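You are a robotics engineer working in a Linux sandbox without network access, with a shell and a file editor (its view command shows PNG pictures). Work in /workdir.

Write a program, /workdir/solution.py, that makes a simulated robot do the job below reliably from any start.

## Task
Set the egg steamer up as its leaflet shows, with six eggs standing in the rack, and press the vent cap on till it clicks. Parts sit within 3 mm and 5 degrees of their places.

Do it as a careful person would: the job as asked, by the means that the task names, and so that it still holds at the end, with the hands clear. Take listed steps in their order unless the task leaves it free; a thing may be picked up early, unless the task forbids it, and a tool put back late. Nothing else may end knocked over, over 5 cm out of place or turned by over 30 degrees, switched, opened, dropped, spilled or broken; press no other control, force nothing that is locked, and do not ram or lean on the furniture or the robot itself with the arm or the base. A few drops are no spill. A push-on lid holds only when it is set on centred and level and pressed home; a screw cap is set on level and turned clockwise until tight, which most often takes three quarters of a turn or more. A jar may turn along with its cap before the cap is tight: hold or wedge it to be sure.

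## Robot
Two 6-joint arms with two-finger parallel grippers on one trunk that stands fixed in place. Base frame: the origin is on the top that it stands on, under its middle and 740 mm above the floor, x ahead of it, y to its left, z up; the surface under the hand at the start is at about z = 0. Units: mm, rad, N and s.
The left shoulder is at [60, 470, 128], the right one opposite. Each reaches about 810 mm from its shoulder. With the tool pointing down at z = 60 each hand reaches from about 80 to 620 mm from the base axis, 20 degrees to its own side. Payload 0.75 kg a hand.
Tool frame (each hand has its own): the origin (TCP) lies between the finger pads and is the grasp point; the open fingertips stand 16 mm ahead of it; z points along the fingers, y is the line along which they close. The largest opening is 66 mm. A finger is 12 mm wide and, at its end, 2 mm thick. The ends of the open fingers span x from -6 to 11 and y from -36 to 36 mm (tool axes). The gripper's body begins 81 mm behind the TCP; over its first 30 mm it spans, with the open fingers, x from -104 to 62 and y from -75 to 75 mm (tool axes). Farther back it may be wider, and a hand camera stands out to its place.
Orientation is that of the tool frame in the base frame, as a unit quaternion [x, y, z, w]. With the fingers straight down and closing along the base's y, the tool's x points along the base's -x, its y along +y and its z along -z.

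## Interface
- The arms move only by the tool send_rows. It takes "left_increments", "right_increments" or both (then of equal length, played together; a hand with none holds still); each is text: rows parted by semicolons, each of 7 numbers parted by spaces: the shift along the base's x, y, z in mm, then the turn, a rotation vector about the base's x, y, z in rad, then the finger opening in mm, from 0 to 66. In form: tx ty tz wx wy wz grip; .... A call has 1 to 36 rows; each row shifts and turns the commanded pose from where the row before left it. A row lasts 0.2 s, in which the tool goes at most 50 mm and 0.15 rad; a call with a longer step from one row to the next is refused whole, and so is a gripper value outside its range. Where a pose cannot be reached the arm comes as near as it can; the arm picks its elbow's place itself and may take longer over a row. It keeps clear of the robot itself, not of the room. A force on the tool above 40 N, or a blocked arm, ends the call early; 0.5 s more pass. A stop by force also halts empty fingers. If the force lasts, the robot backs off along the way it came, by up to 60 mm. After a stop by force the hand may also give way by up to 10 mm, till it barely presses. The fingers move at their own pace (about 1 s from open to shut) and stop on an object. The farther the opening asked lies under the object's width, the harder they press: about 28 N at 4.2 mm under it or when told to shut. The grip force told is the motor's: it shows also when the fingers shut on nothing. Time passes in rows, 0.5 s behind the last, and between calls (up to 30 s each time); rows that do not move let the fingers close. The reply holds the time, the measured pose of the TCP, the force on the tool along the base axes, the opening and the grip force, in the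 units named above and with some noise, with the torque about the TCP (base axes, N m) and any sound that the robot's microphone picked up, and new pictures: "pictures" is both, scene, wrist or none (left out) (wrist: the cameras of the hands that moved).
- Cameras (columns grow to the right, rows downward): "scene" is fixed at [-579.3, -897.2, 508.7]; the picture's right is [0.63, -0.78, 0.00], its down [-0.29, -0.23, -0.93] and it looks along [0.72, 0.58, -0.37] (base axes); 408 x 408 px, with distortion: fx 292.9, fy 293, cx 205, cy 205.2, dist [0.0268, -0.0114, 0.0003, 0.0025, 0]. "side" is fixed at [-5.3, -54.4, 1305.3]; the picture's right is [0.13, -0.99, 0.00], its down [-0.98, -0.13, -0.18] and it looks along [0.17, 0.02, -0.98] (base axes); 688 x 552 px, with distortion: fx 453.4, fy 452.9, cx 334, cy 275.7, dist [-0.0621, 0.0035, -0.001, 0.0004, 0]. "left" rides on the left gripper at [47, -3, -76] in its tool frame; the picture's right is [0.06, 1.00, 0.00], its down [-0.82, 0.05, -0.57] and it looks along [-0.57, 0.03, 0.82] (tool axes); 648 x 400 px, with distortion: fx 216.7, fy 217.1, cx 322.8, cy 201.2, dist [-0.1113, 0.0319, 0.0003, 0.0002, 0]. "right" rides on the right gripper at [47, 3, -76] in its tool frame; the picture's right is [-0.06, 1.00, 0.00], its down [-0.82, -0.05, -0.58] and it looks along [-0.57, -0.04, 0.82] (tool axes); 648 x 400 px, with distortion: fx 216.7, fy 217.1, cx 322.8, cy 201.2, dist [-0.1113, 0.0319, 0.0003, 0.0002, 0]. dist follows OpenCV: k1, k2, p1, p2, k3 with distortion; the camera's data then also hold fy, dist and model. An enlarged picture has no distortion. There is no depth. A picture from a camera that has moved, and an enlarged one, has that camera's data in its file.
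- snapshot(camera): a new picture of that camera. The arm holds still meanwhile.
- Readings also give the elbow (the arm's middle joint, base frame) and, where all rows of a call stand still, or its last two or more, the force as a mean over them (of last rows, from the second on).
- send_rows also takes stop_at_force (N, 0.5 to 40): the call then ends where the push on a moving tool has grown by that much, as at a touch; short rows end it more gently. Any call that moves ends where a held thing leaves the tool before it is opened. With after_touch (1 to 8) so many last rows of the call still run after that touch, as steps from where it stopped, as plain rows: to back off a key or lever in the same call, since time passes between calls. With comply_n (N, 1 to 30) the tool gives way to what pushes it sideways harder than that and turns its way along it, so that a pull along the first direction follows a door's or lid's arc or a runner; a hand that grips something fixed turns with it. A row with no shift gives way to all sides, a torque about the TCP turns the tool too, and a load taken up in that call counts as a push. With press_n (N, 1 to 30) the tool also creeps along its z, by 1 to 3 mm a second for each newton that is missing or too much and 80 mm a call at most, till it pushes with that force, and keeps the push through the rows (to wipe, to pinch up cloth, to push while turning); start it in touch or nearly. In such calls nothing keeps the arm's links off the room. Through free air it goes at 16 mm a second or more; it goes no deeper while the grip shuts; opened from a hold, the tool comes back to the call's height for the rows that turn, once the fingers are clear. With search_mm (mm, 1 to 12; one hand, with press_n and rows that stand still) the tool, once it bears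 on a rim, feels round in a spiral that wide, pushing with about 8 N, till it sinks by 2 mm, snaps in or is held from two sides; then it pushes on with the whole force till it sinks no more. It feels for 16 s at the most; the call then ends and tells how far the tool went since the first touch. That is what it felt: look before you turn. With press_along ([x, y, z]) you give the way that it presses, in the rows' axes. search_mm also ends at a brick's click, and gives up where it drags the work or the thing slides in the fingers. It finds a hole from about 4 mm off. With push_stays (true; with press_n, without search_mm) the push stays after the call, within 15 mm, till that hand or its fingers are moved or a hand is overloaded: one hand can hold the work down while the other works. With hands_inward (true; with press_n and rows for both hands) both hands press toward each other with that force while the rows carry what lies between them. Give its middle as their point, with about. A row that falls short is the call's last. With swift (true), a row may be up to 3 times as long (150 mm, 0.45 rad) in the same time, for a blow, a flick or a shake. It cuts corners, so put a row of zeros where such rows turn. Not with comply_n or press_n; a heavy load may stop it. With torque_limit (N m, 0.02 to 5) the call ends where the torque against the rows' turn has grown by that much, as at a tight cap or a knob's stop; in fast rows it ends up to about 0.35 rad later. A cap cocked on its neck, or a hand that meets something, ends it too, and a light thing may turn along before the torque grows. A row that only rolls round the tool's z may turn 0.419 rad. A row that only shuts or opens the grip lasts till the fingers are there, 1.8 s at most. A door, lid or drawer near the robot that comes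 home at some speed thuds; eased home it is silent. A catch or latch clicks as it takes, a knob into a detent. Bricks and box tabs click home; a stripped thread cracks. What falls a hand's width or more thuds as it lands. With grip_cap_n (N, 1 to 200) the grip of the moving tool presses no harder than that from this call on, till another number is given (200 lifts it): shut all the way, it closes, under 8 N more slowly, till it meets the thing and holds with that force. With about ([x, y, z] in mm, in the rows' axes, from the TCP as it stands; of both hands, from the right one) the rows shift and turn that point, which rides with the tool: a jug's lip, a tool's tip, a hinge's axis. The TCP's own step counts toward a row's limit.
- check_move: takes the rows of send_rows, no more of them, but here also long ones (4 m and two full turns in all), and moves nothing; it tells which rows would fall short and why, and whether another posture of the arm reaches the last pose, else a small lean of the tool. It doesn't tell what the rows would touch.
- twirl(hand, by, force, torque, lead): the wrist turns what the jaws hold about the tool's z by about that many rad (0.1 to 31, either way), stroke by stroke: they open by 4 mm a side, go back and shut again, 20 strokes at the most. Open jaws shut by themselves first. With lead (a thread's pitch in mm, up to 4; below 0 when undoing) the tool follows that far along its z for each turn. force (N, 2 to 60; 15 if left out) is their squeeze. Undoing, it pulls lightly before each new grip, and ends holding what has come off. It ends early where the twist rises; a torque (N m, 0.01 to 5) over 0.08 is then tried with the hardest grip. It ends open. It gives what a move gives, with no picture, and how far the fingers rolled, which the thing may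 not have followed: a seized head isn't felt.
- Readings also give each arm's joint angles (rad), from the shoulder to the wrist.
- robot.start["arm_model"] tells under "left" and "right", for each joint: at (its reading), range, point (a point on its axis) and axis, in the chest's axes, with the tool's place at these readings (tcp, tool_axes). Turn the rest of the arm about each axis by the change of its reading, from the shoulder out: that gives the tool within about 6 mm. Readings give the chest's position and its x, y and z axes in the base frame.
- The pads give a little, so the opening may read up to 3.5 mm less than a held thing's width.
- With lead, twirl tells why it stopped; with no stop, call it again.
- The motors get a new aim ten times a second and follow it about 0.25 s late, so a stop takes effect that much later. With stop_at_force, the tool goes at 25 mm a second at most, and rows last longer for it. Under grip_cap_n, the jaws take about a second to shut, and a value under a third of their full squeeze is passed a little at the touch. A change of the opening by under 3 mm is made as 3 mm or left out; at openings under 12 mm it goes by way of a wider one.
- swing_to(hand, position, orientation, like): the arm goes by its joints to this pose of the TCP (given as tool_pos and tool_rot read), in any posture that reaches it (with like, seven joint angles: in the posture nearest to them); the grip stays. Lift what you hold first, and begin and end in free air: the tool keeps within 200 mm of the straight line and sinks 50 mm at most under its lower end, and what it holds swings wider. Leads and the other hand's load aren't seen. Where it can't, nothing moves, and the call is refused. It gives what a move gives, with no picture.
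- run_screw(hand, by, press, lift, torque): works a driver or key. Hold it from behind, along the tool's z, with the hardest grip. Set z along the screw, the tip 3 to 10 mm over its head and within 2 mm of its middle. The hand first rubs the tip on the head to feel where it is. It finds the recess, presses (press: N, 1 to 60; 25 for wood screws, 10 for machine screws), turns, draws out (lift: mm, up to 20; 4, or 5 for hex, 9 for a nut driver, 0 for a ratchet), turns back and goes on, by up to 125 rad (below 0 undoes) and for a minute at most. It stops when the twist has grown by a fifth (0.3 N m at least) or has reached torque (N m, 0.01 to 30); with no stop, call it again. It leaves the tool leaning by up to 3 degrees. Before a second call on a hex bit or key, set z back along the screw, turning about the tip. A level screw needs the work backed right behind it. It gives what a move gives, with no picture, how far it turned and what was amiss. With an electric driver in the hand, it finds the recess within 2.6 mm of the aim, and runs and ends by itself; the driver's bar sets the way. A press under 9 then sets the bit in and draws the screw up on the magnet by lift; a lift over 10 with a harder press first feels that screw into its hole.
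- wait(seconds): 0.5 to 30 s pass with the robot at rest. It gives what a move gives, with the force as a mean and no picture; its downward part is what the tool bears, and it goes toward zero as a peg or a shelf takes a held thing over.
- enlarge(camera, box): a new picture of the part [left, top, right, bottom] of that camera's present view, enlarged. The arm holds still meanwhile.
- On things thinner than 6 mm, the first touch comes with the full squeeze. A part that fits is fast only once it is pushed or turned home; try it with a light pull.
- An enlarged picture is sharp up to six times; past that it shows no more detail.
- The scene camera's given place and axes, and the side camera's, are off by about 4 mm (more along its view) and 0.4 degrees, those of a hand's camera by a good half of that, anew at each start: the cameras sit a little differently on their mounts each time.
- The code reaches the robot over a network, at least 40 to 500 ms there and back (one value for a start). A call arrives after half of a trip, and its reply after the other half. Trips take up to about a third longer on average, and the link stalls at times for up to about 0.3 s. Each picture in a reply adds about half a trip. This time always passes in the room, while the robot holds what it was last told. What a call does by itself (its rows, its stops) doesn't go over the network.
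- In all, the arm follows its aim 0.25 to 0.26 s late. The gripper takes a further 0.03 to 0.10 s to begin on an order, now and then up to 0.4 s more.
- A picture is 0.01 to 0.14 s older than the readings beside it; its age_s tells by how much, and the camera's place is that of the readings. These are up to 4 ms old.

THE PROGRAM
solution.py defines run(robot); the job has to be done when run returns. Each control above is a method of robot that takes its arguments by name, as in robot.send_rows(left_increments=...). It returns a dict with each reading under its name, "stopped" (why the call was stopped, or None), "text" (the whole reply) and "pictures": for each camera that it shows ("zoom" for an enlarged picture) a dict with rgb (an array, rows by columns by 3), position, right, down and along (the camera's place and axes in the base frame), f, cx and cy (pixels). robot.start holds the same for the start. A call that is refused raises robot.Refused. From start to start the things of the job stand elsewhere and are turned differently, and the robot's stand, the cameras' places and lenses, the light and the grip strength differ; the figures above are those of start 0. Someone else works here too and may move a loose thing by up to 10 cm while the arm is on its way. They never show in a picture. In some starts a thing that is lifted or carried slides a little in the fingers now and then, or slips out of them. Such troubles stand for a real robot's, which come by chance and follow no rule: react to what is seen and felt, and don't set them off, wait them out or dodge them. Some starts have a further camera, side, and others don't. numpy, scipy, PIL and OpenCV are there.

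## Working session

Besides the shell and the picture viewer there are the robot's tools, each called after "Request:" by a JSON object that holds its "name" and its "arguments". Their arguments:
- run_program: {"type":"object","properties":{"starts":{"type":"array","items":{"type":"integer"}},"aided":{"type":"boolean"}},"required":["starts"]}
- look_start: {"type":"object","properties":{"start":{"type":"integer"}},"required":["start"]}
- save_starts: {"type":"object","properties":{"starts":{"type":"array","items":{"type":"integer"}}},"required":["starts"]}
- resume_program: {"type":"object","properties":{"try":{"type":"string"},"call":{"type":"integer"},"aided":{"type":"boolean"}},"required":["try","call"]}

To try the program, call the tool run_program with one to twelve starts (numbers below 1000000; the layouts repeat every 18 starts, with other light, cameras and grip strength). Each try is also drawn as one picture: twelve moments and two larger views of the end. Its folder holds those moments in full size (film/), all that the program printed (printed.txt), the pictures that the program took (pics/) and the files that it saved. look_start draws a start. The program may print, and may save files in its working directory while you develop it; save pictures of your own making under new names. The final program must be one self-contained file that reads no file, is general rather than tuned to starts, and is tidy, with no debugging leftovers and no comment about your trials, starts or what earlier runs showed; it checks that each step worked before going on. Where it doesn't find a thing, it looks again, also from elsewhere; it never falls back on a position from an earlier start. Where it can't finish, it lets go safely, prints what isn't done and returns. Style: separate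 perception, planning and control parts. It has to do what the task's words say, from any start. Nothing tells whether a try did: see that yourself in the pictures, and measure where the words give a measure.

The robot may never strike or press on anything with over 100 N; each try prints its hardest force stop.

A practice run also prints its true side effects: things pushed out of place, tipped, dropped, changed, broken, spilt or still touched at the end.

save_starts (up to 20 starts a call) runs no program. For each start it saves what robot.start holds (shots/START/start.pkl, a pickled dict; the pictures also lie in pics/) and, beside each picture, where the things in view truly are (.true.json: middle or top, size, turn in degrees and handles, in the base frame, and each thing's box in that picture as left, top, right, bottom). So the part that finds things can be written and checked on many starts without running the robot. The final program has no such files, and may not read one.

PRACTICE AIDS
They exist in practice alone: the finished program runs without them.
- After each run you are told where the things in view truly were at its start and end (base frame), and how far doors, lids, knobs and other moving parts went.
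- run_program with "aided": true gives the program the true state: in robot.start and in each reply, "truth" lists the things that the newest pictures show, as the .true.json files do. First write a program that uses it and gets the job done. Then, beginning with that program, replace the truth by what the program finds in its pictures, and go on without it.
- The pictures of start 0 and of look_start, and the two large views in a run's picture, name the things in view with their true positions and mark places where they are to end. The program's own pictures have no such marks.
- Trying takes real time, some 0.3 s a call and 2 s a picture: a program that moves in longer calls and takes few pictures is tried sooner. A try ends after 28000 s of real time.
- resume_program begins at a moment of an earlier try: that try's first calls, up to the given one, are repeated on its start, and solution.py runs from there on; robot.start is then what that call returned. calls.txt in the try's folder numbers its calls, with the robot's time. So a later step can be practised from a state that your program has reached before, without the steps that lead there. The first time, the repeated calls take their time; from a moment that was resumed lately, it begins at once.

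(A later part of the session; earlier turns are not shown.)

```bash
cd /workdir && cat src/25_world.py src/30_eyes.py
```

```text
# =============================================================================
# Perception: the estimate of the world
# =============================================================================

class Thing:
    """One part. `local` is its pose in the tool frame of its `holder` (an arm), in the
    frame of the `support` (a thing) on which it is seated, or else in the base frame."""

    def __init__(self, kind, slot):
        self.kind, self.slot = kind, slot
        self.local = self.holder = self.support = None

    def parent_pose(self):
        if self.holder:
            return self.holder.tool()
        return self.support.pose() if self.support else pose()

    def pose(self):
        return self.parent_pose() @ self.local

    def points(self):
        return apply(self.pose(), self.kind.skin)

    def as_gripped(self, edges):
        """An outline (n x 6) as it looks now: a soft part is flattened between the fingers."""
        if not (self.holder and self.kind.soft):
            return edges
        across = self.local[1, :3]
        squeeze = 1 - (self.holder.opening + 0.7) / (2 * self.kind.radius)
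        flatten = np.eye(3) - squeeze * np.outer(across, across)
        return np.c_[edges[:, :3] @ flatten, unit(edges[:, 3:] @ flatten)]


class ArmEstimate:
    """Where one arm's tool and camera truly are, given its joint readings.

    The errors are slices of the filter's state: offsets of the joints, their sag
    under gravity, the seat of the arm and of its camera, and a residue that is
    forgotten as the arm travels.
    """

    JOINTS, SAG, MOUNT, CAMERA, RESIDUE = (slice(0, 6), slice(6, 9), slice(9, 15),
                                           slice(15, 21), slice(21, 27))
    RESIDUE_SIGMA = np.array([0.5, 0.5, 0.5, 0.003, 0.003, 0.002])
    SIGMA = np.r_[[0.025] * 6, [0.012] * 3, [1.5] * 3, [0.004] * 3, [2.5] * 3, [0.004] * 3,
                  RESIDUE_SIGMA]

    def __init__(self, start, hand, errors, slot):
        self.linkage = Linkage(start, hand)
        self.errors, self.slot = errors, slot
        given = Picture(hand, start["pictures"][hand]).given
        self.camera_seat = inverse(self.linkage.start_tool) @ given
        self.q = self.linkage.solve(self.linkage.start_tool)
        self.opening = start[hand + "_width"]

    @staticmethod
    def loads(q):
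        """Rough gravity torque on the three pitch joints, as a 6 x 3 matrix."""
        upper, fore = np.sin(q[1]), np.sin(q[1] + q[2])
        hand = fore * np.cos(q[4]) + np.cos(q[1] + q[2]) * np.sin(q[4]) * np.cos(q[3])
        loads = np.zeros((6, 3))
        loads[1, 0], loads[2, 1], loads[4, 2] = upper + 0.7 * fore, fore + 0.3 * hand, hand
        return loads

    def _true_joints(self, q):
        return q + self.errors[self.JOINTS] + self.loads(q) @ self.errors[self.SAG]

    def _mount(self):
        shoulder = pose(origin=self.linkage.shoulder)
        return nudged(shoulder, self.errors[self.MOUNT]) @ inverse(shoulder)

    def tool(self, q=None):
        joints = self._true_joints(self.q if q is None else q)
        return nudged(self._mount() @ self.linkage.tool(joints), self.errors[self.RESIDUE])

    def camera(self, q=None):
        return self.tool(q) @ nudged(self.camera_seat, self.errors[self.CAMERA])

    def solve(self, tool):
        """The joint readings at which the tool truly has this pose."""
        joints = self.linkage.solve(inverse(self._mount()) @ nudged(tool, -self.errors[self.RESIDUE]))
        q = joints
        for _ in range(2):
            q = q + joints - self._true_joints(q)
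        return q

    def tool_slopes(self, point):
        """Twist of the tool, about a point, for a unit change of each error."""
        origin = self.tool()[:3, 3]
        joints = lever(origin, point) @ self.linkage.jacobian(self._true_joints(self.q))
        return np.c_[joints, joints @ self.loads(self.q), lever(self.linkage.shoulder, point),
                     np.zeros((6, 6)), lever(origin, point)]

    def camera_slopes(self, point):
        slopes = self.tool_slopes(point)
        slopes[:, self.CAMERA] = lever(self.camera()[:3, 3], point) @ in_parent_axes(self.tool())
        return slopes


class World:
    """Kalman filter over the errors of arms and fixed cameras and the poses of things."""

    MOST_THINGS = 24
    FIXED_CAMERA_SIGMA = np.array([5, 5, 8, 0.007, 0.007, 0.007])

    def __init__(self, start):
        arm_size = len(ArmEstimate.SIGMA)
        sigmas = np.r_[ArmEstimate.SIGMA, ArmEstimate.SIGMA, self.FIXED_CAMERA_SIGMA,
                       self.FIXED_CAMERA_SIGMA, np.ones(6 * self.MOST_THINGS)]
        self.errors, self.covariance = np.zeros(len(sigmas)), np.diag(sigmas ** 2)
        self.arms = {}
        for number, hand in enumerate(("left", "right")):
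            slot = slice(number * arm_size, (number + 1) * arm_size)
            self.arms[hand] = ArmEstimate(start, hand, self.errors[slot], slot)
        slots = [slice(i, i + 6) for i in range(2 * arm_size, len(sigmas), 6)]
        self.fixed_cameras = {"side": slots[0], "scene": slots[1]}
        self.free_slots = slots[2:]
        self.things = []

    # ---- bookkeeping

    def add(self, kind, frame, doubt):
        thing = Thing(kind, self.free_slots.pop())
        self.things.append(thing)
        self.restart(thing, frame, doubt)
        return thing

    def forget(self, thing):
        self.things.remove(thing)
        self.free_slots.append(thing.slot)

    def restart(self, thing, local, doubt, holder=None, support=None):
        """Give a thing a new pose that owes nothing to earlier pictures."""
        thing.local, thing.holder, thing.support = local, holder, support
        self.covariance[thing.slot], self.covariance[:, thing.slot] = 0, 0
        self.covariance[thing.slot, thing.slot] = doubt

    def loosen(self, thing, doubt):
        self.covariance[thing.slot, thing.slot] += doubt

    def jostle(self):
        """Allow for the steamer, and the rack that lies loose in it, having been touched."""
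        for thing in self.steamer():
            if thing.kind in (BASE, RACK):
                self.loosen(thing, spread(0.2, 0, 0, 0.0015))

    def all_of(self, kind):
        return [thing for thing in self.things if thing.kind is kind]

    def loose(self, kind):
        return [thing for thing in self.all_of(kind) if not thing.support]

    def seated(self, kind):
        return [thing for thing in self.all_of(kind) if thing.support]

    def steamer(self):
        """The base and all that is seated on it."""
        return self.all_of(BASE) + [thing for thing in self.things if thing.support]

    def held(self):
        return next((thing for thing in self.things if thing.holder), None)

    def arm_moved(self, hand, q):
        """Take a new joint reading; the arm's residue fades with the way it has gone."""
        arm = self.arms[hand]
        way = twist_between(arm.linkage.tool(arm.q), arm.linkage.tool(q))
        kept = np.exp(-(np.linalg.norm(way[:3]) + 200 * np.linalg.norm(way[3:])) / 200)
        part = slice(arm.slot.start + arm.RESIDUE.start, arm.slot.stop)
        self.errors[part] *= kept
        self.covariance[part] *= kept
        self.covariance[:, part] *= kept
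        self.covariance[part, part] += (1 - kept ** 2) * np.diag(arm.RESIDUE_SIGMA ** 2)
        arm.q = q

    # ---- what a camera sees

    def camera_pose(self, picture):
        if picture.camera in self.arms:
            return self.arms[picture.camera].camera()
        return nudged(picture.given, self.errors[self.fixed_cameras[picture.camera]])

    def behind_fingers(self, hand, points):
        """Which points the fingers hide from the hand's own camera."""
        arm = self.arms[hand]
        to_camera = inverse(arm.camera())
        seen = apply(to_camera, points)
        flat = seen[:, :2] / np.maximum(seen[:, 2:], 1)
        hidden = np.zeros(len(points), bool)
        for corners in finger_hulls(arm.opening):
            corners = apply(to_camera @ arm.tool(), corners)
            hull = cv2.convexHull(np.float32(corners[:, :2] / np.maximum(corners[:, 2:], 3)))[:, 0]
            sides = unit(np.roll(hull, -1, 0) - hull)
            outside = (flat[:, None] - hull) * np.c_[sides[:, 1], -sides[:, 0]]
            hidden |= outside.sum(2).max(1) < 0.025
        return hidden

    def in_view(self, picture, points, bodies):
        """Which points of the first of some (kind, pose) bodies show in a picture."""
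        camera = self.camera_pose(picture)
        shown = picture.shows(apply(inverse(camera), points))
        if picture.camera in self.arms:
            shown &= ~self.behind_fingers(picture.camera, points)
        steps = np.r_[np.arange(1.5, 30, 1.5), np.arange(30, 150, 2.5)]
        for other, (kind, frame) in enumerate(bodies):
            starts = apply(inverse(frame), points[shown])
            toward = apply(inverse(frame), camera[:3, 3]) - starts
            rays = starts[:, None] + steps[:, None] * unit(toward)[:, None]
            near = ((np.hypot(rays[..., 0], rays[..., 1]) < kind.radius)
                    & (rays[..., 2] > kind.bottom) & (rays[..., 2] < kind.top)
                    & (steps < np.linalg.norm(toward, axis=1)[:, None]))
            near[near] = kind.clearance(rays[near], opaque_only=True) < (0.2 if other else -0.6)
            shown[shown] = ~near.any(1)
        return shown

    def bodies_near(self, frame, reach, but=None):
        poses = [(thing.kind, thing.pose()) for thing in self.things if thing is not but]
        return [(kind, other) for kind, other in poses
                if distance(other, frame) < reach + kind.radius]

    def visible_outline(self, picture, kind, frame, bodies):
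        """The visible edges of a part, and their share of those that face the camera."""
        eye = apply(inverse(frame), self.camera_pose(picture)[:3, 3])
        edges = kind.outline(eye)
        shown = self.in_view(picture, apply(frame, edges[:, :3]), [(kind, frame)] + bodies)
        return edges[shown], shown.mean()

    # ---- measuring

    def _slopes(self, picture, point, thing=None):
        """Twist about `point` of a thing against the camera, for each entry of the state."""
        slopes = np.zeros((6, len(self.errors)))
        if picture.camera in self.arms:
            arm = self.arms[picture.camera]
            slopes[:, arm.slot] = -arm.camera_slopes(point)
        else:
            slopes[:, self.fixed_cameras[picture.camera]] = -lever(picture.given[:3, 3], point)
        while thing:
            slopes[:, thing.slot] = (lever(thing.pose()[:3, 3], point)
                                     @ in_parent_axes(thing.parent_pose()))
            if thing.holder:
                slopes[:, thing.holder.slot] += thing.holder.tool_slopes(point)
            thing = thing.support
        return slopes

    def _update(self, slopes, weight, pull):
        cross = self.covariance @ slopes.T
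        gain = cross @ np.linalg.inv(np.eye(6) + weight @ slopes @ cross)
        self.errors += gain @ pull
        self.covariance -= gain @ weight @ cross.T
        self.covariance = (self.covariance + self.covariance.T) / 2
        for thing in self.things:
            thing.local = nudged(thing.local, self.errors[thing.slot])
            self.errors[thing.slot] = 0

    def _fit(self, picture, outline_at, frame, slopes, doubt=0):
        prior = slopes @ self.covariance @ slopes.T + doubt + EdgeFitter.FLOOR
        return EdgeFitter(picture, self.camera_pose(picture)).fit(outline_at, frame, prior)

    def try_out(self, picture, kind, frame, doubt, thing=None):
        """Fit a part that is guessed to be at a pose, without taking the result in."""
        bodies = self.bodies_near(frame, kind.radius + 70, thing)

        def outline_at(at):
            edges, share = self.visible_outline(picture, kind, at, bodies)
            return thing.as_gripped(edges) if thing else edges, share

        return self._fit(picture, outline_at, frame, self._slopes(picture, frame[:3, 3], thing), doubt)

    def measure(self, picture, thing, doubt=np.zeros((6, 6))):
        """Fit a known thing, allowing for a further doubt about its local pose."""
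        axes = in_parent_axes(thing.parent_pose())
        return self.try_out(picture, thing.kind, thing.pose(), axes @ doubt @ axes.T, thing)

    def outline_of(self, picture, thing):
        """The visible edges of a known thing, and their share of those that face the camera."""
        frame = thing.pose()
        bodies = self.bodies_near(frame, thing.kind.radius + 70, thing)
        return self.visible_outline(picture, thing.kind, frame, bodies)

    def measure_together(self, picture, things, doubts):
        """Fit things as one rigid outline that moves with the first, once for each doubt.

        Such a fit is hard to mislead but not fine. There is none if too little shows.
        """
        frame, edges = things[0].pose(), []
        for thing in things:
            own, relative = self.outline_of(picture, thing)[0], inverse(frame) @ thing.pose()
            edges.append(np.c_[apply(relative, own[:, :3]), own[:, 3:] @ relative[:3, :3].T])
        edges = np.vstack(edges)
        slopes = self._slopes(picture, frame[:3, 3], things[0])
        for doubt in doubts if len(edges) > 80 else ():
            fit = self._fit(picture, lambda at: (edges, 1.0), frame, slopes, doubt)
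            yield fit.blunted(spread(1.0, 1.0, 0.005, 0.005))

    def accept(self, picture, thing, fit):
        self._update(self._slopes(picture, thing.pose()[:3, 3], thing), fit.weight, fit.pull)

    def sight_fingers(self, picture):
        """Learn how a hand camera sits from where its own fingertips show."""
        arm = self.arms[picture.camera]
        tool, edges = arm.tool(), finger_edges(arm.opening)
        slopes = self._slopes(picture, tool[:3, 3])
        slopes[:, arm.slot] += arm.tool_slopes(tool[:3, 3])
        fit = self._fit(picture, lambda at: (edges, 1.0), tool, slopes)
        if fit.score > 0.55:
            self._update(slopes, fit.weight, fit.pull)


# =============================================================================
# Perception: looking for parts and at them
# =============================================================================

class Eyes:
    """Takes pictures and keeps the estimate of the world up to date with them."""

    GOOD_SCORE = 0.45
    STANDING = spread(3, 0.5, 0.002, 0.04)      # doubt about a part that has just been found
    STANDING_EGG = spread(3, 4, 0.01, 0.01)     # an egg may stand in a holder
    LYING_EGG = spread(3, 1.5, 0.2, 0.2)

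    def __init__(self, robot, world):
        self.robot, self.world = robot, world
        self.clutter = Clutter()
        self.lenses = {name: Picture(name, data) for name, data in robot.start["pictures"].items()}
        self.let_downs = []     # (kind, pose) of parts that were not there on a closer look

    # ---- taking pictures

    def snapshot(self, camera):
        return Picture(camera, self.robot.snapshot(camera=camera)["pictures"][camera])

    def shoot(self, camera, points):
        """A picture of that part of a camera's view which holds the points."""
        lens = self.lenses[camera]
        local = apply(inverse(self.world.camera_pose(lens)), points)
        pixels = lens.project(local[local[:, 2] > 20])
        if len(pixels):
            low, high = np.clip([pixels.min(0) - 25, pixels.max(0) + 25], 0, lens.size)
            if (high - low).min() > 30 and ((high - low) / lens.size).max() < 0.8:
                reply = self.robot.enlarge(camera=camera, box=[int(v) for v in (*low, *high)])
                return Picture(camera, reply["pictures"]["zoom"])
        return self.snapshot(camera)

    def overview(self):
        """Overlapping enlargements that cover the table, if there is a camera over it."""
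        if "side" not in self.lenses:
            return []
        return [self.shoot("side", np.array([(x, y + dy, 0) for x in (30, 620) for dy in (-240, 240)]))
                for y in (-520, -170, 170, 520)]

    # ---- following known parts

    def update(self, picture, thing, doubt=None, weakest=-1.0):
        """Measure a thing; it is let move by `doubt` if that fits clearly better.

        Returns the fit, or None if the thing does not show where it should.
        """
        fit = self.world.measure(picture, thing)
        if doubt is not None and fit and fit.score < 0.88:
            wider = self.world.measure(picture, thing, doubt)
            if wider and wider.score > max(self.GOOD_SCORE, fit.score + 0.05):
                self.world.loosen(thing, doubt)
                fit = wider
        if not fit or fit.score < self.GOOD_SCORE or fit.weakest < weakest:
            return None
        self.world.accept(picture, thing, fit)
        return fit

    def confirm(self, picture, thing, first):
        """Whether a loose part is wholly there on a close look, which also refines its pose."""
        self.world.loosen(thing, spread(1, 0.1, 0.001, 0.01))
        weakest = (0.40 if first else 0.30) - 0.08 * self._let_downs_at(thing.kind, thing.pose())
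        if self.update(picture, thing, spread(4, 2, 0.02, 0.05), weakest):
            return True
        self.let_downs.append((thing.kind, thing.pose()))
        return False

    def check_stance(self, picture, egg):
        """Tell anew, from close by, whether a loose egg stands or lies, and which way."""
        frame = egg.pose()
        upright = pose(origin=frame[:3, 3] + 4 * np.sin(lean(frame)) * UP)
        for _, _, found, doubt in self._best_stance(picture, EGG, upright, egg):
            if found[:3, 2] @ frame[:3, 2] < 0.8:
                self.world.restart(egg, found, doubt + spread(2, 0, 0, 0))

    def _let_downs_at(self, kind, frame):
        return sum(other is kind and distance(place, frame) < 15 for other, place in self.let_downs)

    def look(self, hand, things):
        """A picture of things from a hand's camera."""
        return self.shoot(hand, np.vstack([thing.points() for thing in things]))

    def take_bearings(self, picture):
        """Place a hand's camera, however wrongly it is read, by the large parts."""
        self.world.sight_fingers(picture)
        large = [thing for thing in self.world.things if not thing.kind.round and not thing.holder]
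        large.sort(key=lambda thing: -self.world.outline_of(picture, thing)[1])
        for fit in self.world.measure_together(picture, large, [0]) if large else ():
            if fit.score > 0.4:
                self.world.accept(picture, large[0], fit)
        for thing in large:
            if self.world.outline_of(picture, thing)[1] > 0.5:
                self.update(picture, thing)

    def follow_steamer(self, picture):
        """Measure the steamer as a whole and part by part. Returns False if it has gone."""
        stack, moved = self.world.steamer(), spread(6, 0, 0, 0.04)
        fits = self.world.measure_together(picture, stack, [0, moved])
        fit = next(fits, None)
        if fit and fit.score < 0.6:
            wider = next(fits)
            if wider.score > max(0.5, fit.score + 0.15):
                self.world.loosen(stack[0], moved)
                fit = wider
        if fit and fit.score < 0.33:
            return False
        if fit:
            self.world.accept(picture, stack[0], fit)
        for thing in stack:
            if not thing.kind.round and self.world.outline_of(picture, thing)[1] > 0.2:
                self.update(picture, thing, spread(2, 0, 0, 0.015) if thing.kind is RACK else None)
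        return True

    # ---- finding parts

    def discover(self, pictures, least_score, heights=(0.0,)):
        """Add the missing parts that show in the pictures, standing at one of the heights."""
        for kind in (TIER, BASE, RACK, LID, COLLAR, DISH, CUP, EGG, CAP):
            missing = kind.count - len(self.world.all_of(kind))
            found = self.sightings(pictures, kind, heights, missing + 3) if missing else []
            for score, picture, frame, doubt in found:
                score -= 0.1 * kind.round + 0.1 * self._let_downs_at(kind, frame)
                if score > least_score and missing and self._is_free(kind, frame):
                    self._anchor(picture, self.world.add(kind, frame, doubt))
                    missing -= 1
        for picture in pictures:
            self.clutter.add(Finder(picture, self.world.camera_pose(picture)), self.world.things)

    def rediscover_steamer(self, pictures, least_score):
        """Find the steamer, with all that is on it, by its topmost rim. Returns whether it showed."""
        stack = self.world.steamer()
        top = max((thing for thing in stack if thing.kind in (BASE, COLLAR, TIER, LID)),
                  key=lambda thing: thing.pose()[2, 3])
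        was = top.pose()
        self.world.things = [thing for thing in self.world.things if thing not in stack]
        found = self.sightings(pictures, top.kind, [was[2, 3]], 3)
        self.world.things += stack
        if not found or found[0][0] < least_score:
            return False
        _, picture, frame, doubt = found[0]
        yaw = wrapped(heading(frame) - heading(was), np.pi)
        motion = pose(turn_z(yaw), (*frame[:2, 3], 0)) @ pose(origin=(*-was[:2, 3], 0))
        self.world.restart(stack[0], motion @ stack[0].local, doubt)
        self.update(picture, top)
        self.world.loosen(stack[0], doubt)
        return True

    def _anchor(self, picture, thing):
        """Tie a new thing to the camera that found it, whose errors it shares."""
        fit = self.world.measure(picture, thing)
        self.world.loosen(thing, spread(40, 0, 0, 0.3 * (not thing.kind.round)))
        if fit:
            self.world.accept(picture, thing, fit)

    def sightings(self, pictures, kind, heights, most):
        """(score, picture, pose, doubt) for the likeliest free places of a kind, best first."""
        places = []
        for picture, height in itertools.product(pictures, heights):
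            finder = Finder(picture, self.world.camera_pose(picture))
            if finder.eye[2] > height + 120:
                places += [(match, picture, frame) for match, frame
                           in finder.places(kind, height - kind.bottom, most + kind.count)]
        found, tried = [], []
        for _, picture, frame in sorted(places, key=lambda place: -place[0]):
            new = all(np.linalg.norm((frame - other)[:3, 3]) > 15 for other in tried)
            if new and len(tried) < most and self._is_free(kind, frame):
                tried.append(frame)
                sighting = self._best_stance(picture, kind, frame)
                if sighting and sighting[0][0] > 0.33 and (kind.round or picture.camera != "side"):
                    close = self.shoot(picture.camera, apply(frame, kind.skin))
                    sighting = self._best_stance(close, kind, frame)
                found += sighting
        return sorted(found, key=lambda sighting: -sighting[0])

    def _best_stance(self, picture, kind, frame, thing=None):
        """A list of the one sighting that fits best at a place, or an empty one."""
        stances = [(frame, self.STANDING_EGG if kind is EGG else self.STANDING, 0)]
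        if kind is EGG:
            stances += [(pose(turn_z(yaw) @ turn_y(1.4), frame[:3, 3] - 4 * UP), self.LYING_EGG, 0.04)
                        for yaw in np.arange(6) * np.pi / 3]
        found = []
        for start, doubt, handicap in stances:
            fit = self.world.try_out(picture, kind, start, doubt, thing)
            if fit and fit.seen > 0.45:
                strain = fit.twist @ np.linalg.solve(doubt + spread(12, 6, 0.03, 0.05), fit.twist)
                score = (fit.score + fit.weakest) / 2 - handicap - 0.01 * strain
                level = np.r_[fit.twist[:2], 0, fit.twist[3:] * (handicap > 0, handicap > 0, 1)]
                found.append((score, picture, nudged(start, level), doubt))
                if score > 0.8 and not handicap:
                    break
        return sorted(found, key=lambda sighting: -sighting[0])[:1]

    def _is_free(self, kind, frame):
        """Whether a part could stand at a pose without being where another one is."""
        for other in self.world.things:
            middle = apply(inverse(other.pose()), frame[:3, 3])
            on_top = frame[2, 3] + kind.bottom > 20 and not other.kind.round
            outside = np.linalg.norm(np.maximum(np.abs(middle[:2]) - other.kind.half_size, 0))
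            if outside < 0.3 * kind.half_size[1] and not on_top and not other.holder:
                return False
        return True
```

```bash
cd /workdir && cat src/50_control.py dev/hook.py; cat dev/lg; cat dev/ed.py
```

```text
# =============================================================================
# Control
# =============================================================================

class Mishap(Exception):
    """A step went wrong in a way that another try may mend."""


class Hand:
    """Moves one arm, making up for the sag and the friction of its joints.

    A joint stays put until its command has crossed a dead band, so each aim lies half
    that band beyond the goal. `command` is the pose that the robot is thought to hold.
    """

    SAG = (0.015, 0.0083, 0.005)            # of the pitch joints, per unit of their load
    SAG_AT_START = (0.011, 0.008, 0.0)      # less, as friction holds a sinking joint up
    STILL_ROWS = 3                          # rows in which the joints catch up
    RUN_UP = 9.0                            # height from which a pose is approached anew

    def __init__(self, robot, world, name):
        self.robot, self.world, self.name = robot, world, name
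        self.arm = world.arms[name]
        self.linkage = self.arm.linkage
        self.command = self.linkage.tool(self.arm.q - self.arm.loads(self.arm.q) @ self.SAG_AT_START)
        self.opening, self.push, self.clicked = 66.0, 0.0, False

    def _read(self, reply):
        reading = pose(Rotation.from_quat(reply[self.name + "_tool_rot"]).as_matrix(),
                       reply[self.name + "_tool_pos"])
        self.world.arm_moved(self.name, self.linkage.solve(reading))
        self.arm.opening = reply[self.name + "_width"]
        self.push = reply[self.name + "_contact_force"][2]
        self.clicked |= any(sound in str(reply.get("heard")) for sound in ("snap", "click"))
        return reading

    def _row(self, command):
        """The row that leads on to a command, in the whole steps that the robot takes."""
        step = twist_between(self.command, command)
        step = np.r_[step[:3].round(1), step[3:].round(3)]
        self.command = nudged(self.command, step)
        return "%.1f %.1f %.1f %.3f %.3f %.3f %.1f" % (*step, self.opening)

    def _send(self, commands, **options):
        """Play one row for each commanded pose; a call that is stopped is a mishap."""
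        for first in range(0, len(commands), 36):
            before = self.command
            options[self.name + "_increments"] = ";".join(map(self._row, commands[first:first + 36]))
            try:
                reply = self.robot.send_rows(**options)
            except self.robot.Refused as refusal:
                self.command = before
                raise Mishap("a move of the %s hand was refused: %s" % (self.name, refusal))
            reading = self._read(reply)
            if reply["stopped"]:
                self.command = reading
                raise Mishap("the %s hand was %s" % (self.name, reply["stopped"]))

    def _aim(self, q, sense):
        """The joint commands that bring the joints to `q` if they turn in the given senses."""
        loads = self.arm.loads(q)
        band = 1e-3 * np.array([2.4, 2.3 + 9.2 * abs(loads[1, 0]), 6.3, 2.0, 2.6, 2.6])
        return q - loads @ self.SAG + sense * band

    def _paced(self, aims, pace):
        """Poses along a path of joint commands, easing in and out; pace in mm a row."""
        corners = [self.linkage.solve(self.command)] + aims
        path = np.vstack([np.linspace(a, b, 12, endpoint=False)
                          for a, b in zip(corners, corners[1:])] + corners[-1:])
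        poses = [self.linkage.tool(q) for q in path]
        steps = np.array([twist_between(a, b) for a, b in zip(poses, poses[1:])])
        sizes = np.maximum(np.linalg.norm(steps[:, :3], axis=1) / pace,
                           np.linalg.norm(steps[:, 3:], axis=1) / min(0.13, pace / 200))
        along = np.r_[0, np.cumsum(sizes + 1e-9)]
        speeds = np.r_[0.4, np.ones(int(np.ceil(max(0, along[-1] - 1.1)))), 0.55, 0.15,
                       np.zeros(self.STILL_ROWS)]
        marks = np.cumsum(speeds) / speeds.sum() * along[-1]
        return [self.linkage.tool(q)
                for q in np.transpose([np.interp(marks, along, joint) for joint in path.T])]

    def follow(self, tools, pace):
        """Go through true tool poses, and learn from where the arm comes to rest."""
        last, aims = self.arm.q, []
        for q in map(self.arm.solve, tools):
            moving = np.abs(q - last) > 0.001
            aims.append(self._aim(q, np.sign(q - last) * moving))
            last = np.where(moving, q, last)
        self._send(self._paced(aims, pace))
        miss, most = twist_between(tools[-1], self.arm.tool()), np.repeat([2.5, 0.012], 3)
        self.command = nudged(self.command, 0.4 * np.clip(miss, -most, most))

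    def straight(self, goal, pace=15.0):
        """Go to a true tool pose along a straight line."""
        start = self.arm.tool()
        way = twist_between(start, goal)
        shares = np.linspace(0, 1, 2 + int(np.linalg.norm(way[:3]) / 20))[1:]
        self.follow([nudged(start, share * way) for share in shares], pace)

    def settle(self, goal, across, up, tries, pace=15.0, point=(0, 0, 0)):
        """Come down to a pose, anew if need be, till `point` (tool frame) is close to its place."""
        self.straight(goal, pace)
        for _ in range(tries - 1):
            miss = apply(self.arm.tool(), point) - apply(goal, point)
            if np.hypot(*miss[:2]) < across and abs(miss[2]) < up:
                break
            self.follow([shifted(goal, self.RUN_UP * UP), goal], pace)

    def circle(self, goal, radius):
        """Move once round a pose on a small level circle."""
        angles = np.arange(7) * np.pi / 3
        self.follow([shifted(goal, turn_z(angle) @ (radius, 0, 0)) for angle in angles] + [goal], 2.5)

    def set_fingers(self, opening, force=200):
        self.opening = opening
        self._send([self.command], grip_cap_n=force)

    def press(self, force):
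        """Push down ever harder, up to a force, and ease off. Returns whether something clicked."""
        start, height = self.command, self.arm.tool()[2, 3]
        self.clicked = False
        for depth in np.arange(4, 70, 4):
            self._send([shifted(start, (lag - depth) * UP) for lag in (2, 0, 0, 0, 0)])
            if self.clicked or self.push > force:
                break
        sunk = height - self.arm.tool()[2, 3]
        self._send([shifted(start, -way * UP) for way in np.linspace(depth, sunk, 6)]
                   + [shifted(start, -sunk * UP)] * self.STILL_ROWS)
        return self.clicked




# ---------------- DEV HOOK (not part of the final program) ----------------
import pickle, time, sys, traceback, builtins
np.set_printoptions(suppress=True, linewidth=200, precision=1)
_KIND={'steamer base':BASE,'water dish':DISH,'egg rack':RACK,'clear collar':COLLAR,'upper tier':TIER,'steamer lid':LID,'white egg':EGG,'omelette cup':CUP,'vent cap':CAP}
_DEV=open('dev.txt','w')
_G=dict(t=0,calls=0,pic=0,truth=[],job=None)
_OPT=globals().get('_OPT',{})
def print(*a,**k):
    builtins.print('%4d|%4.0f'%(_G['calls'],_G['t']),*a,file=_DEV,flush=True)
    if not str(a[0]).startswith(' '): builtins.print(*[str(x)[:230] for x in a])
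_LOG=[];_MOV=[];_PICS={};_TRUTH=[]
class _Robot:
    def __init__(s,r):
        s.r=r;s.Refused=r.Refused;s.start=dict(r.start)
        if _OPT.get('noside'): s.start['pictures']={k:v for k,v in r.start['pictures'].items() if k!='side'}
    def __getattr__(s,n):
        def f(**k):
            r=getattr(s.r,n)(**k);_G['calls']+=1;_G['t']=r.get('t',_G['t']);_G['reply']=r
            if r.get('pictures'):
                _G['truth']=r.get('truth',[]);_TRUTH.append((_G['calls'],_G['t'],_G['truth']))
                for d in r['pictures'].values(): d['call']=_G['calls'];d['truth']=_G['truth']
            extra=[x for x in r if x not in('stopped','text','t','pictures','truth') and not x.startswith(('left','right','chest'))]
            if n=='send_rows' and (r.get('stopped') or extra or 'press_n' in k): print('   REPLY',r.get('stopped'),{x:r[x] for x in extra},r['left_contact_force'],r['right_contact_force'])
            return r
        return f
_pinit=Picture.__init__
def _pi(p,c,d):
    _pinit(p,c,d);p.n=d.get('call',0);p.truth=d.get('truth',[]);p.data={k:v for k,v in d.items() if k not in('rgb','truth')}
Picture.__init__=_pi
def _true(p,kind,T):
    c=[o for o in p.truth if _KIND.get(o['name']) is kind]
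    if not c: return ''
    o=min(c,key=lambda o:np.hypot(*(np.array(o['centre'][:2])-T[:2,3])))
    mid=apply(T,(0,-2*(kind is BASE),(kind.top+kind.bottom)/2))
    return ' | err %s lean %.0f true tilt %s yawerr %.1f'%(mid-o['centre'],np.degrees(lean(T)),o.get('tilt'),0 if kind.round else np.degrees(wrapped(heading(T)-np.radians(o['yaw']),np.pi)))
_try=World.try_out
def _tryout(W,p,kind,frame,doubt,thing=None):
    sl=W._slopes(p,frame[:3,3],thing);S=sl@W.covariance@sl.T+doubt;f=_try(W,p,kind,frame,doubt,thing)
    if p.n not in _PICS: _PICS[p.n]=dict(p.data,rgb=cv2.imencode('.jpg',p.rgb,[1,97])[1],truth=p.truth)
    a=W.arms.get(p.camera)
    _LOG.append(dict(n=p.n,cam=p.camera,camT=W.camera_pose(p),tool=a and a.tool(),q=a and a.q,opening=a and a.opening,kind=kind.name,T0=frame,S=S,held=bool(thing and thing.holder),known=bool(thing),
        T=nudged(frame,f.twist) if f else None,score=f and f.score,weakest=f and f.weakest,seen=f and f.seen,bodies=[(k.name,T) for k,T in W.bodies_near(frame,kind.radius+70,thing)]))
    if thing: print('      #%d %s %s%s%s'%(p.n,p.camera,kind.name,' held' if thing.holder else '',' wide' if np.any(doubt) else ''),'none' if f is None else 'sc %.2f wk %.2f seen %.2f %s %s'%(f.score,f.weakest,f.seen,f.twist[:3],np.degrees(f.twist[3:])))
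    return f
World.try_out=_tryout
_mt=World.measure_together
def _together(W,p,things,doubts):
    if p.n not in _PICS: _PICS[p.n]=dict(p.data,rgb=cv2.imencode('.jpg',p.rgb,[1,97])[1],truth=p.truth)
    for f in _mt(W,p,things,doubts):
        print('      #%d JOINT %d sc %.2f wk %.2f'%(p.n,len(things),f.score,f.weakest),f.twist[:3],np.degrees(f.twist[3:]));yield f
World.measure_together=_together
_press=Hand.press
def _pr(h,f):
    c=_G['calls'];T=h.arm.tool();r=_press(h,f);print('  PRESS',r,'calls',_G['calls']-c,twist_between(T,h.arm.tool())[:3],np.degrees(twist_between(T,h.arm.tool())[3:]));return r
Hand.press=_pr
_acc=World.accept
def _accept(W,p,t,f):
    _acc(W,p,t,f);s=_true(p,t.kind,t.pose())
    if s: print('         ->',t.kind.name,s)
World.accept=_accept
_sg=Eyes.sightings
def _sightings(E,ps,kind,*a):
    r=_sg(E,ps,kind,*a)
    for sc,p,T,_ in r:
        if sc>.3: print('    sighting #%d %s %.2f %s lean %.0f%s'%(p.n,kind.name,sc,T[:3,3].round(),np.degrees(lean(T)),_true(p,kind,T)))
    return r
Eyes.sightings=_sightings
_follow=Hand.follow
def _drv(h,tools,pace):
    T0=h.arm.tool();_follow(h,tools,pace)
    _MOV.append(dict(h=h.name,q=h.arm.q.copy(),n=len(tools),pace=pace,err=twist_between(tools[-1],h.arm.tool()),way=twist_between(T0,tools[-1]),F=_G['reply'][h.name+'_contact_force'],t=_G['t'],call=_G['calls']))
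Hand.follow=_drv
_settle=Hand.settle
def _set(h,goal,across,up,tries,pace=15.,point=(0,0,0)):
    c=_G['calls'];_settle(h,goal,across,up,tries,pace,point);e=twist_between(goal,h.arm.tool())
    print('      settle %.1f/%.1f calls %d'%(across,up,_G['calls']-c),apply(h.arm.tool(),point)-apply(goal,point),np.degrees(e[3:]),'F',_G['reply'].get(h.name+'_contact_force'))
Hand.settle=_set
_mf=Seat.misfit
def _misfit(s,t,height=0.):
    r=_mf(s,t,height)
    if t.holder: print('      misfit',t.kind.name,r,(inverse(s.pose())@t.pose())[:3,3])
    return r
Seat.misfit=_misfit
if _OPT.get('skip'): STEPS=tuple(x for x in STEPS if x.kind.name not in _OPT['skip'])
_sf=Hand.set_fingers
def _setf(h,*a,**k):
    _sf(h,*a,**k);print('      fingers',a,h.arm.opening,_G['reply'][h.name+'_grasp_force'])
Hand.set_fingers=_setf
_nm=Planner.next_move
def _next(P,things,seat,w):
    t,p=_nm(P,things,seat,w)
    if p: print(' PLAN',t.kind.name,t.pose()[:3,3].round(),p.hand,'cost %.1f tilt %.2f'%(p.cost,np.pi-lean(t.pose()@p.grasp)),'' if p.seat.support else 'RELAY %s'%p.seat.local[:3,3])
    return t,p
Planner.next_move=_next
_ins=Job.inspect
def _inspect(J,step):
    try: _ins(J,step)
    finally:
        S=J.seat_of(step).pose()
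        for t in J.world.all_of(step.kind):
            L=inverse(S)@t.pose()
            if distance(L,pose())<25: print(' SEATED' if t.support else ' OFF',t.kind.name,L[:3,3],J.seat_of(step).misfit(t),'lean %.1f yaw %.1f'%(np.degrees(lean(L)),0 if t.kind.round else np.degrees(wrapped(heading(L),np.pi))))
Job.inspect=_inspect
_run=run
def run(robot):
    t0=time.process_time()
    try: _run(_Robot(robot))
    except Exception: builtins.print(traceback.format_exc()[-900:]);print('  '+traceback.format_exc())
    pickle.dump((_LOG,_PICS,_TRUTH),open('fits.pkl','wb'));pickle.dump(_MOV,open('moves.pkl','wb'));print('cpu %.0f t %.0f calls %d'%(time.process_time()-t0,_G['t'],_G['calls']))
#!/bin/bash
# lg run from to [regex]: compact log between call numbers
f=$(ls -d /workdir/runs/$1 | head -1)/dev.txt
awk -F'|' -v a=$2 -v b=$3 '$1>=a && $1<=b' $f | grep -v "REPLY \['\(taken\|[0-9.]* times\)" | grep -E "${4:-.}" | sed -E 's/ +/ /g; s/\[ /[/g; s/ \]/]/g; s/true tilt/tt/; s/yawerr/ye/; s/omelette //; s/steamer //; s/water //; s/clear //; s/upper //; s/egg rack/rack/; s/\| *[0-9]+ / /; s/-0\.( |\])/0\1/g; s/\.( |\])/\1/g' | cut -c1-${W:-170}
def sub(path,a,b):
    s=open(path).read();assert s.count(a)==1,(path,a[:60],s.count(a));open(path,'w').write(s.replace(a,b))
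def between(path,a,b,new):
    s=open(path).read();i=s.index(a);j=s.index(b,i) if b else len(s);open(path,'w').write(s[:i]+new+s[j:])
G,M,F,D,W,E,P,C,J=['/workdir/src/'+x+'.py' for x in '00_geometry 10_models 20_fitting 22_finding 25_world 30_eyes 40_planning 50_control 60_job'.split()]
```

```bash
cd /workdir && ls runs | tail -5; grep -nE "PLAN|Trying|OFF|SEATED" runs/024_start3/dev.txt | cut -c1-150 | tail -32
```

```text
022_start10
023_start10
023_start3
024_start10
024_start3
58:  18|  13  PLAN water dish [261. 190.  -0.] left cost 19.4 tilt 0.28 
150:  60| 163  SEATED water dish [0.3 0.8 0.7] [1.1 1.3] lean 0.4 yaw -0.3
151:  60| 163  PLAN egg rack [447. 257.  -0.] left cost 1.9 tilt 0.00 
206:  87| 226  SEATED egg rack [-0.   0.5  0.1] [0.7 0.4] lean 0.1 yaw -0.2
207:  87| 226  PLAN egg [280. 293.  26.] left cost 3.7 tilt 0.00 
257: 109| 277  SEATED egg [0.1 0.4 1. ] [0.4 1.1] lean 0.2 yaw 0.0
258: 109| 277  PLAN egg [201. 298.  25.] left cost 3.7 tilt 0.00 
312: 129| 320  SEATED egg [ 0.1 -0.   1.1] [0.1 1.4] lean 0.7 yaw 0.0
313: 129| 320  PLAN egg [106. 274.  26.] left cost 8.2 tilt 0.20 
361: 151| 371  SEATED egg [0.3 0.2 1.1] [0.3 1.2] lean 0.5 yaw 0.0
362: 151| 371  PLAN egg [297. 465.  30.] left cost 7.1 tilt 0.00 
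410: 170| 415  SEATED egg [ 0.3 -0.2  0.7] [0.4 0.8] lean 0.2 yaw 0.0
411: 170| 415  PLAN egg [356. 467.  30.] left cost 4.9 tilt 0.00 
468: 189| 460  SEATED egg [-0.3  0.3  0.7] [0.4 0.8] lean 0.4 yaw 0.0
469: 189| 460  PLAN egg [530. 425.  26.] left cost 5.3 tilt 0.00 
518: 208| 501  SEATED egg [-0.3 -0.1  1.2] [0.3 1.3] lean 0.4 yaw 0.0
519: 208| 501  PLAN clear collar [ 248. -239.   -0.] right cost 5.9 tilt 0.00 
602: 240| 578  SEATED clear collar [ 0.1  0.1 -0.1] [0.1 0.9] lean 0.4 yaw 0.0
603: 240| 578  PLAN upper tier [ 435. -246.    0.] right cost 2.0 tilt 0.00 
643: 261| 626  SEATED upper tier [-0.1  0.1  0.5] [0.2 2. ] lean 0.9 yaw -0.1
644: 261| 626  PLAN omelette cup [ 108. -337.    0.] right cost 4.6 tilt 0.00 
689: 284| 680  SEATED omelette cup [ 0.1 -0.   0.2] [0.1 0.7] lean 0.9 yaw 0.0
690: 284| 680  PLAN omelette cup [ 314. -444.    0.] right cost 6.6 tilt 0.15 
737: 303| 726  SEATED omelette cup [-1.  -0.2 -0.2] [1.  0.6] lean 0.9 yaw 0.0
738: 303| 726  PLAN lid [456.  -0.  -0.] right cost 8.5 tilt 0.30 
786: 327| 783  OFF lid [-1.4  0.3 -1.9] [1.4 2.9] lean 0.6 yaw 0.0
787: 327| 783 Trying again, as the lid is not in its place.
788: 328| 788  PLAN lid [286.  -3. 106.] right cost 4.5 tilt 0.14 
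834: 349| 829  SEATED lid [-0.8  1.2 -0.9] [1.5 1.5] lean 0.4 yaw 0.0
835: 349| 829  PLAN vent cap [ 300. -522.   -0.] right cost 5.3 tilt 0.15 
891: 374| 887  SEATED vent cap [ 0.   0.1 -1.5] [0.1 1.6] lean 0.4 yaw 0.0
```

```bash
cd /workdir && cat src/20_fitting.py | sed -n 60,199p
```

```text
    @property
    def edges(self):
        if self._edges is None:
            self._edges = edge_field(self.rgb)
        return self._edges

    def directions(self, blur):
        if blur not in self._directions:
            self._directions[blur] = cv2.GaussianBlur(direction_field(*self.edges), (0, 0), blur)
        return self._directions[blur]


@dataclass
class Fit:
    """Result of an edge fit, as a twist of the thing about its origin."""
    twist: np.ndarray       # best guess, prior included
    weight: np.ndarray      # information matrix of the picture alone
    pull: np.ndarray        # information vector of the picture alone
    score: float            # how much of the visible outline lies on edges, 0 to 1
    weakest: float          # the same for those edges whose direction fares worst
    seen: float             # how much of the outline was in view, 0 to 1

    def blunted(self, doubt):
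        """The same fit, trusted no further than a covariance."""
        damping = np.linalg.inv(np.eye(6) + self.weight @ doubt)
        return replace(self, weight=damping @ self.weight, pull=damping @ self.pull)


class EdgeFitter:
    """Fits the pose of an outline to the edges of one picture."""

    HYPOTHESES = 6000
    FLOOR = spread(0.12, 0.2, 0.002, 0.001)     # no fit is trusted further than this

    def __init__(self, picture, camera_pose):
        self.picture = picture
        self.to_camera = inverse(camera_pose)

    def fit(self, outline_at, start, prior):
        """`outline_at(pose)` gives the visible edges (n x 6, own frame) and their share."""
        edges, _ = outline_at(start)
        if len(edges) < 12:
            return None
        firmness = np.linalg.inv(prior)
        fits = [self._refine(outline_at, start, firmness, guess)
                for guess in self._search(edges[::len(edges) // 160 + 1], start, prior)]
        return max(filter(None, fits), default=None,
                   key=lambda fit: fit.score - 0.002 * fit.twist @ firmness @ fit.twist)

    def _refine(self, outline_at, start, firmness, twist):
        """Robust least squares on the distances to the nearest edges."""
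        for number, window in enumerate((6, 4, 3, 3, 2.5, 2.5)):
            if number in (0, 3):
                edges, seen = outline_at(nudged(start, twist))
                if len(edges) < 12:
                    return None
            pixels, normals, motion, scale = self._image(edges, nudged(start, twist))
            slopes = np.einsum("ni,nij->nj", normals, motion)
            window = window * np.maximum(1, 0.4 * scale)
            offsets, strength = self._nearest_edges(pixels, normals, window)
            wanted = offsets + slopes @ twist
            variance = (0.3 ** 2 + (0.25 * scale) ** 2) * max(1, len(edges) / 20)
            for _ in range(4):
                misfit = wanted - slopes @ twist
                trust = strength / (1 + (misfit / (0.3 * window)) ** 2) / variance
                weight, pull = (slopes.T * trust) @ slopes, (slopes.T * trust) @ wanted
                twist = np.linalg.solve(weight + firmness, pull)
        matched = strength * np.exp(-(misfit / (0.55 * window)) ** 2)
        by_direction = np.linalg.solve(normals.T @ normals + 0.02 * len(edges) * np.eye(2),
                                       (normals.T * matched) @ normals)
        weakest = np.linalg.eigvals(by_direction).real.min()
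        return Fit(twist, weight, pull, matched.mean(), weakest, seen).blunted(self.FLOOR)

    def _image(self, edges, frame):
        """Pixels, normals, pixel motion for a twist, and pixels per mm of edge points."""
        def pixels_of(points):
            return self.picture.project(apply(self.to_camera, points))

        points = apply(frame, edges[:, :3])
        pixels = pixels_of(points)
        shift = np.stack([pixels_of(points + 0.01 * axis) - pixels for axis in np.eye(3)], -1) * 100
        along = unit(np.einsum("nij,nj->ni", shift, edges[:, 3:] @ frame[:3, :3].T))
        spin = np.cross((points - frame[:3, 3])[:, None], shift)
        scale = self.picture.focal[0] / np.maximum(apply(self.to_camera, points)[:, 2], 10)
        return pixels, np.c_[-along[:, 1], along[:, 0]], np.concatenate([shift, spin], -1), scale

    def _search(self, edges, start, prior):
        """A few promising twists from grids over the prior, from coarse to fine."""
        _, normals, motion, _ = self._image(edges, start)
        root = np.linalg.cholesky(prior)
        effect = np.einsum("ni,nij->nj", normals, motion) @ root / np.sqrt(len(edges))
        _, pixels_per_sigma, modes = np.linalg.svd(effect, full_matrices=False)
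        pixels_per_sigma = np.maximum(pixels_per_sigma, 1e-6)
        to_twist = root @ modes.T / pixels_per_sigma     # from a shift of the outline in pixels

        def ranked(middle, reach, blur):
            steps = np.floor(reach / (1.6 * blur))
            grid = 1.6 * blur * np.array(
                list(itertools.product(*(np.arange(-n, n + 1) for n in steps))))
            pixels, normals, motion, _ = self._image(edges, nudged(start, to_twist @ middle))
            moved = (grid @ (motion @ to_twist).reshape(-1, 6).T).reshape(len(grid), -1, 2)
            field = sample(self.picture.directions(blur), pixels + moved)
            match = field.reshape(len(grid), -1) @ doubled(normals).ravel() / len(edges)
            unlikely = np.square((middle + grid) / pixels_per_sigma).sum(1)
            return middle + grid[np.argsort(0.004 / blur * unlikely - match)]

        reach, coarsest = 3 * pixels_per_sigma, 1.0
        while np.prod(2 * np.floor(reach / (1.6 * coarsest)) + 1) > self.HYPOTHESES:
            coarsest *= 1.5
        guesses, rest = [], ranked(np.zeros(6), reach, coarsest)
        while len(rest) and len(guesses) < (5 if coarsest > 2 else 2):
            best, blur = rest[0], coarsest
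            rest = rest[np.abs(rest - best).max(1) > 3.3 * coarsest]
            while blur > 1.0:
                blur = max(1.0, blur / 1.5 ** 2)
                near = np.where(np.arange(6) < 3, 4.9, 1.7) * blur
                best = ranked(best, np.minimum(reach, near), blur)[0]
            guesses.append(to_twist @ best)
        return guesses

    def _nearest_edges(self, pixels, normals, window):
        """Offset along each normal to the most plausible edge, and that edge's strength."""
        gradients, noise = self.picture.edges
        steps = np.linspace(-1, 1, 21)
        found = sample(gradients, pixels[:, None] + (window[:, None] * steps)[..., None]
                       * normals[:, None])
        nx, ny = normals[:, None, :1], normals[:, None, 1:]
        across = np.linalg.norm(found[..., :3] * nx + found[..., 3:] * ny, axis=2)
        along = np.linalg.norm(found[..., :3] * ny - found[..., 3:] * nx, axis=2)
        before, here, after = across[:, :-2], across[:, 1:-1], across[:, 2:]
        crisp = np.maximum(here - along[:, 1:-1], 0) * ((here >= before) & (here > after))
        strength = crisp ** 2 / (crisp ** 2 + noise ** 2)
        appeal = crisp / (crisp + noise) * np.exp(-1.5 * steps[1:-1] ** 2)
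        pick = np.arange(len(pixels)), np.argmax(appeal, 1)
        curve = np.minimum(before[pick] - 2 * here[pick] + after[pick], -1e-6)
        fine = np.clip(0.5 * (before[pick] - after[pick]) / curve, -1, 1)
        return (steps[1:-1][pick[1]] + 0.1 * fine) * window, strength[pick]
```

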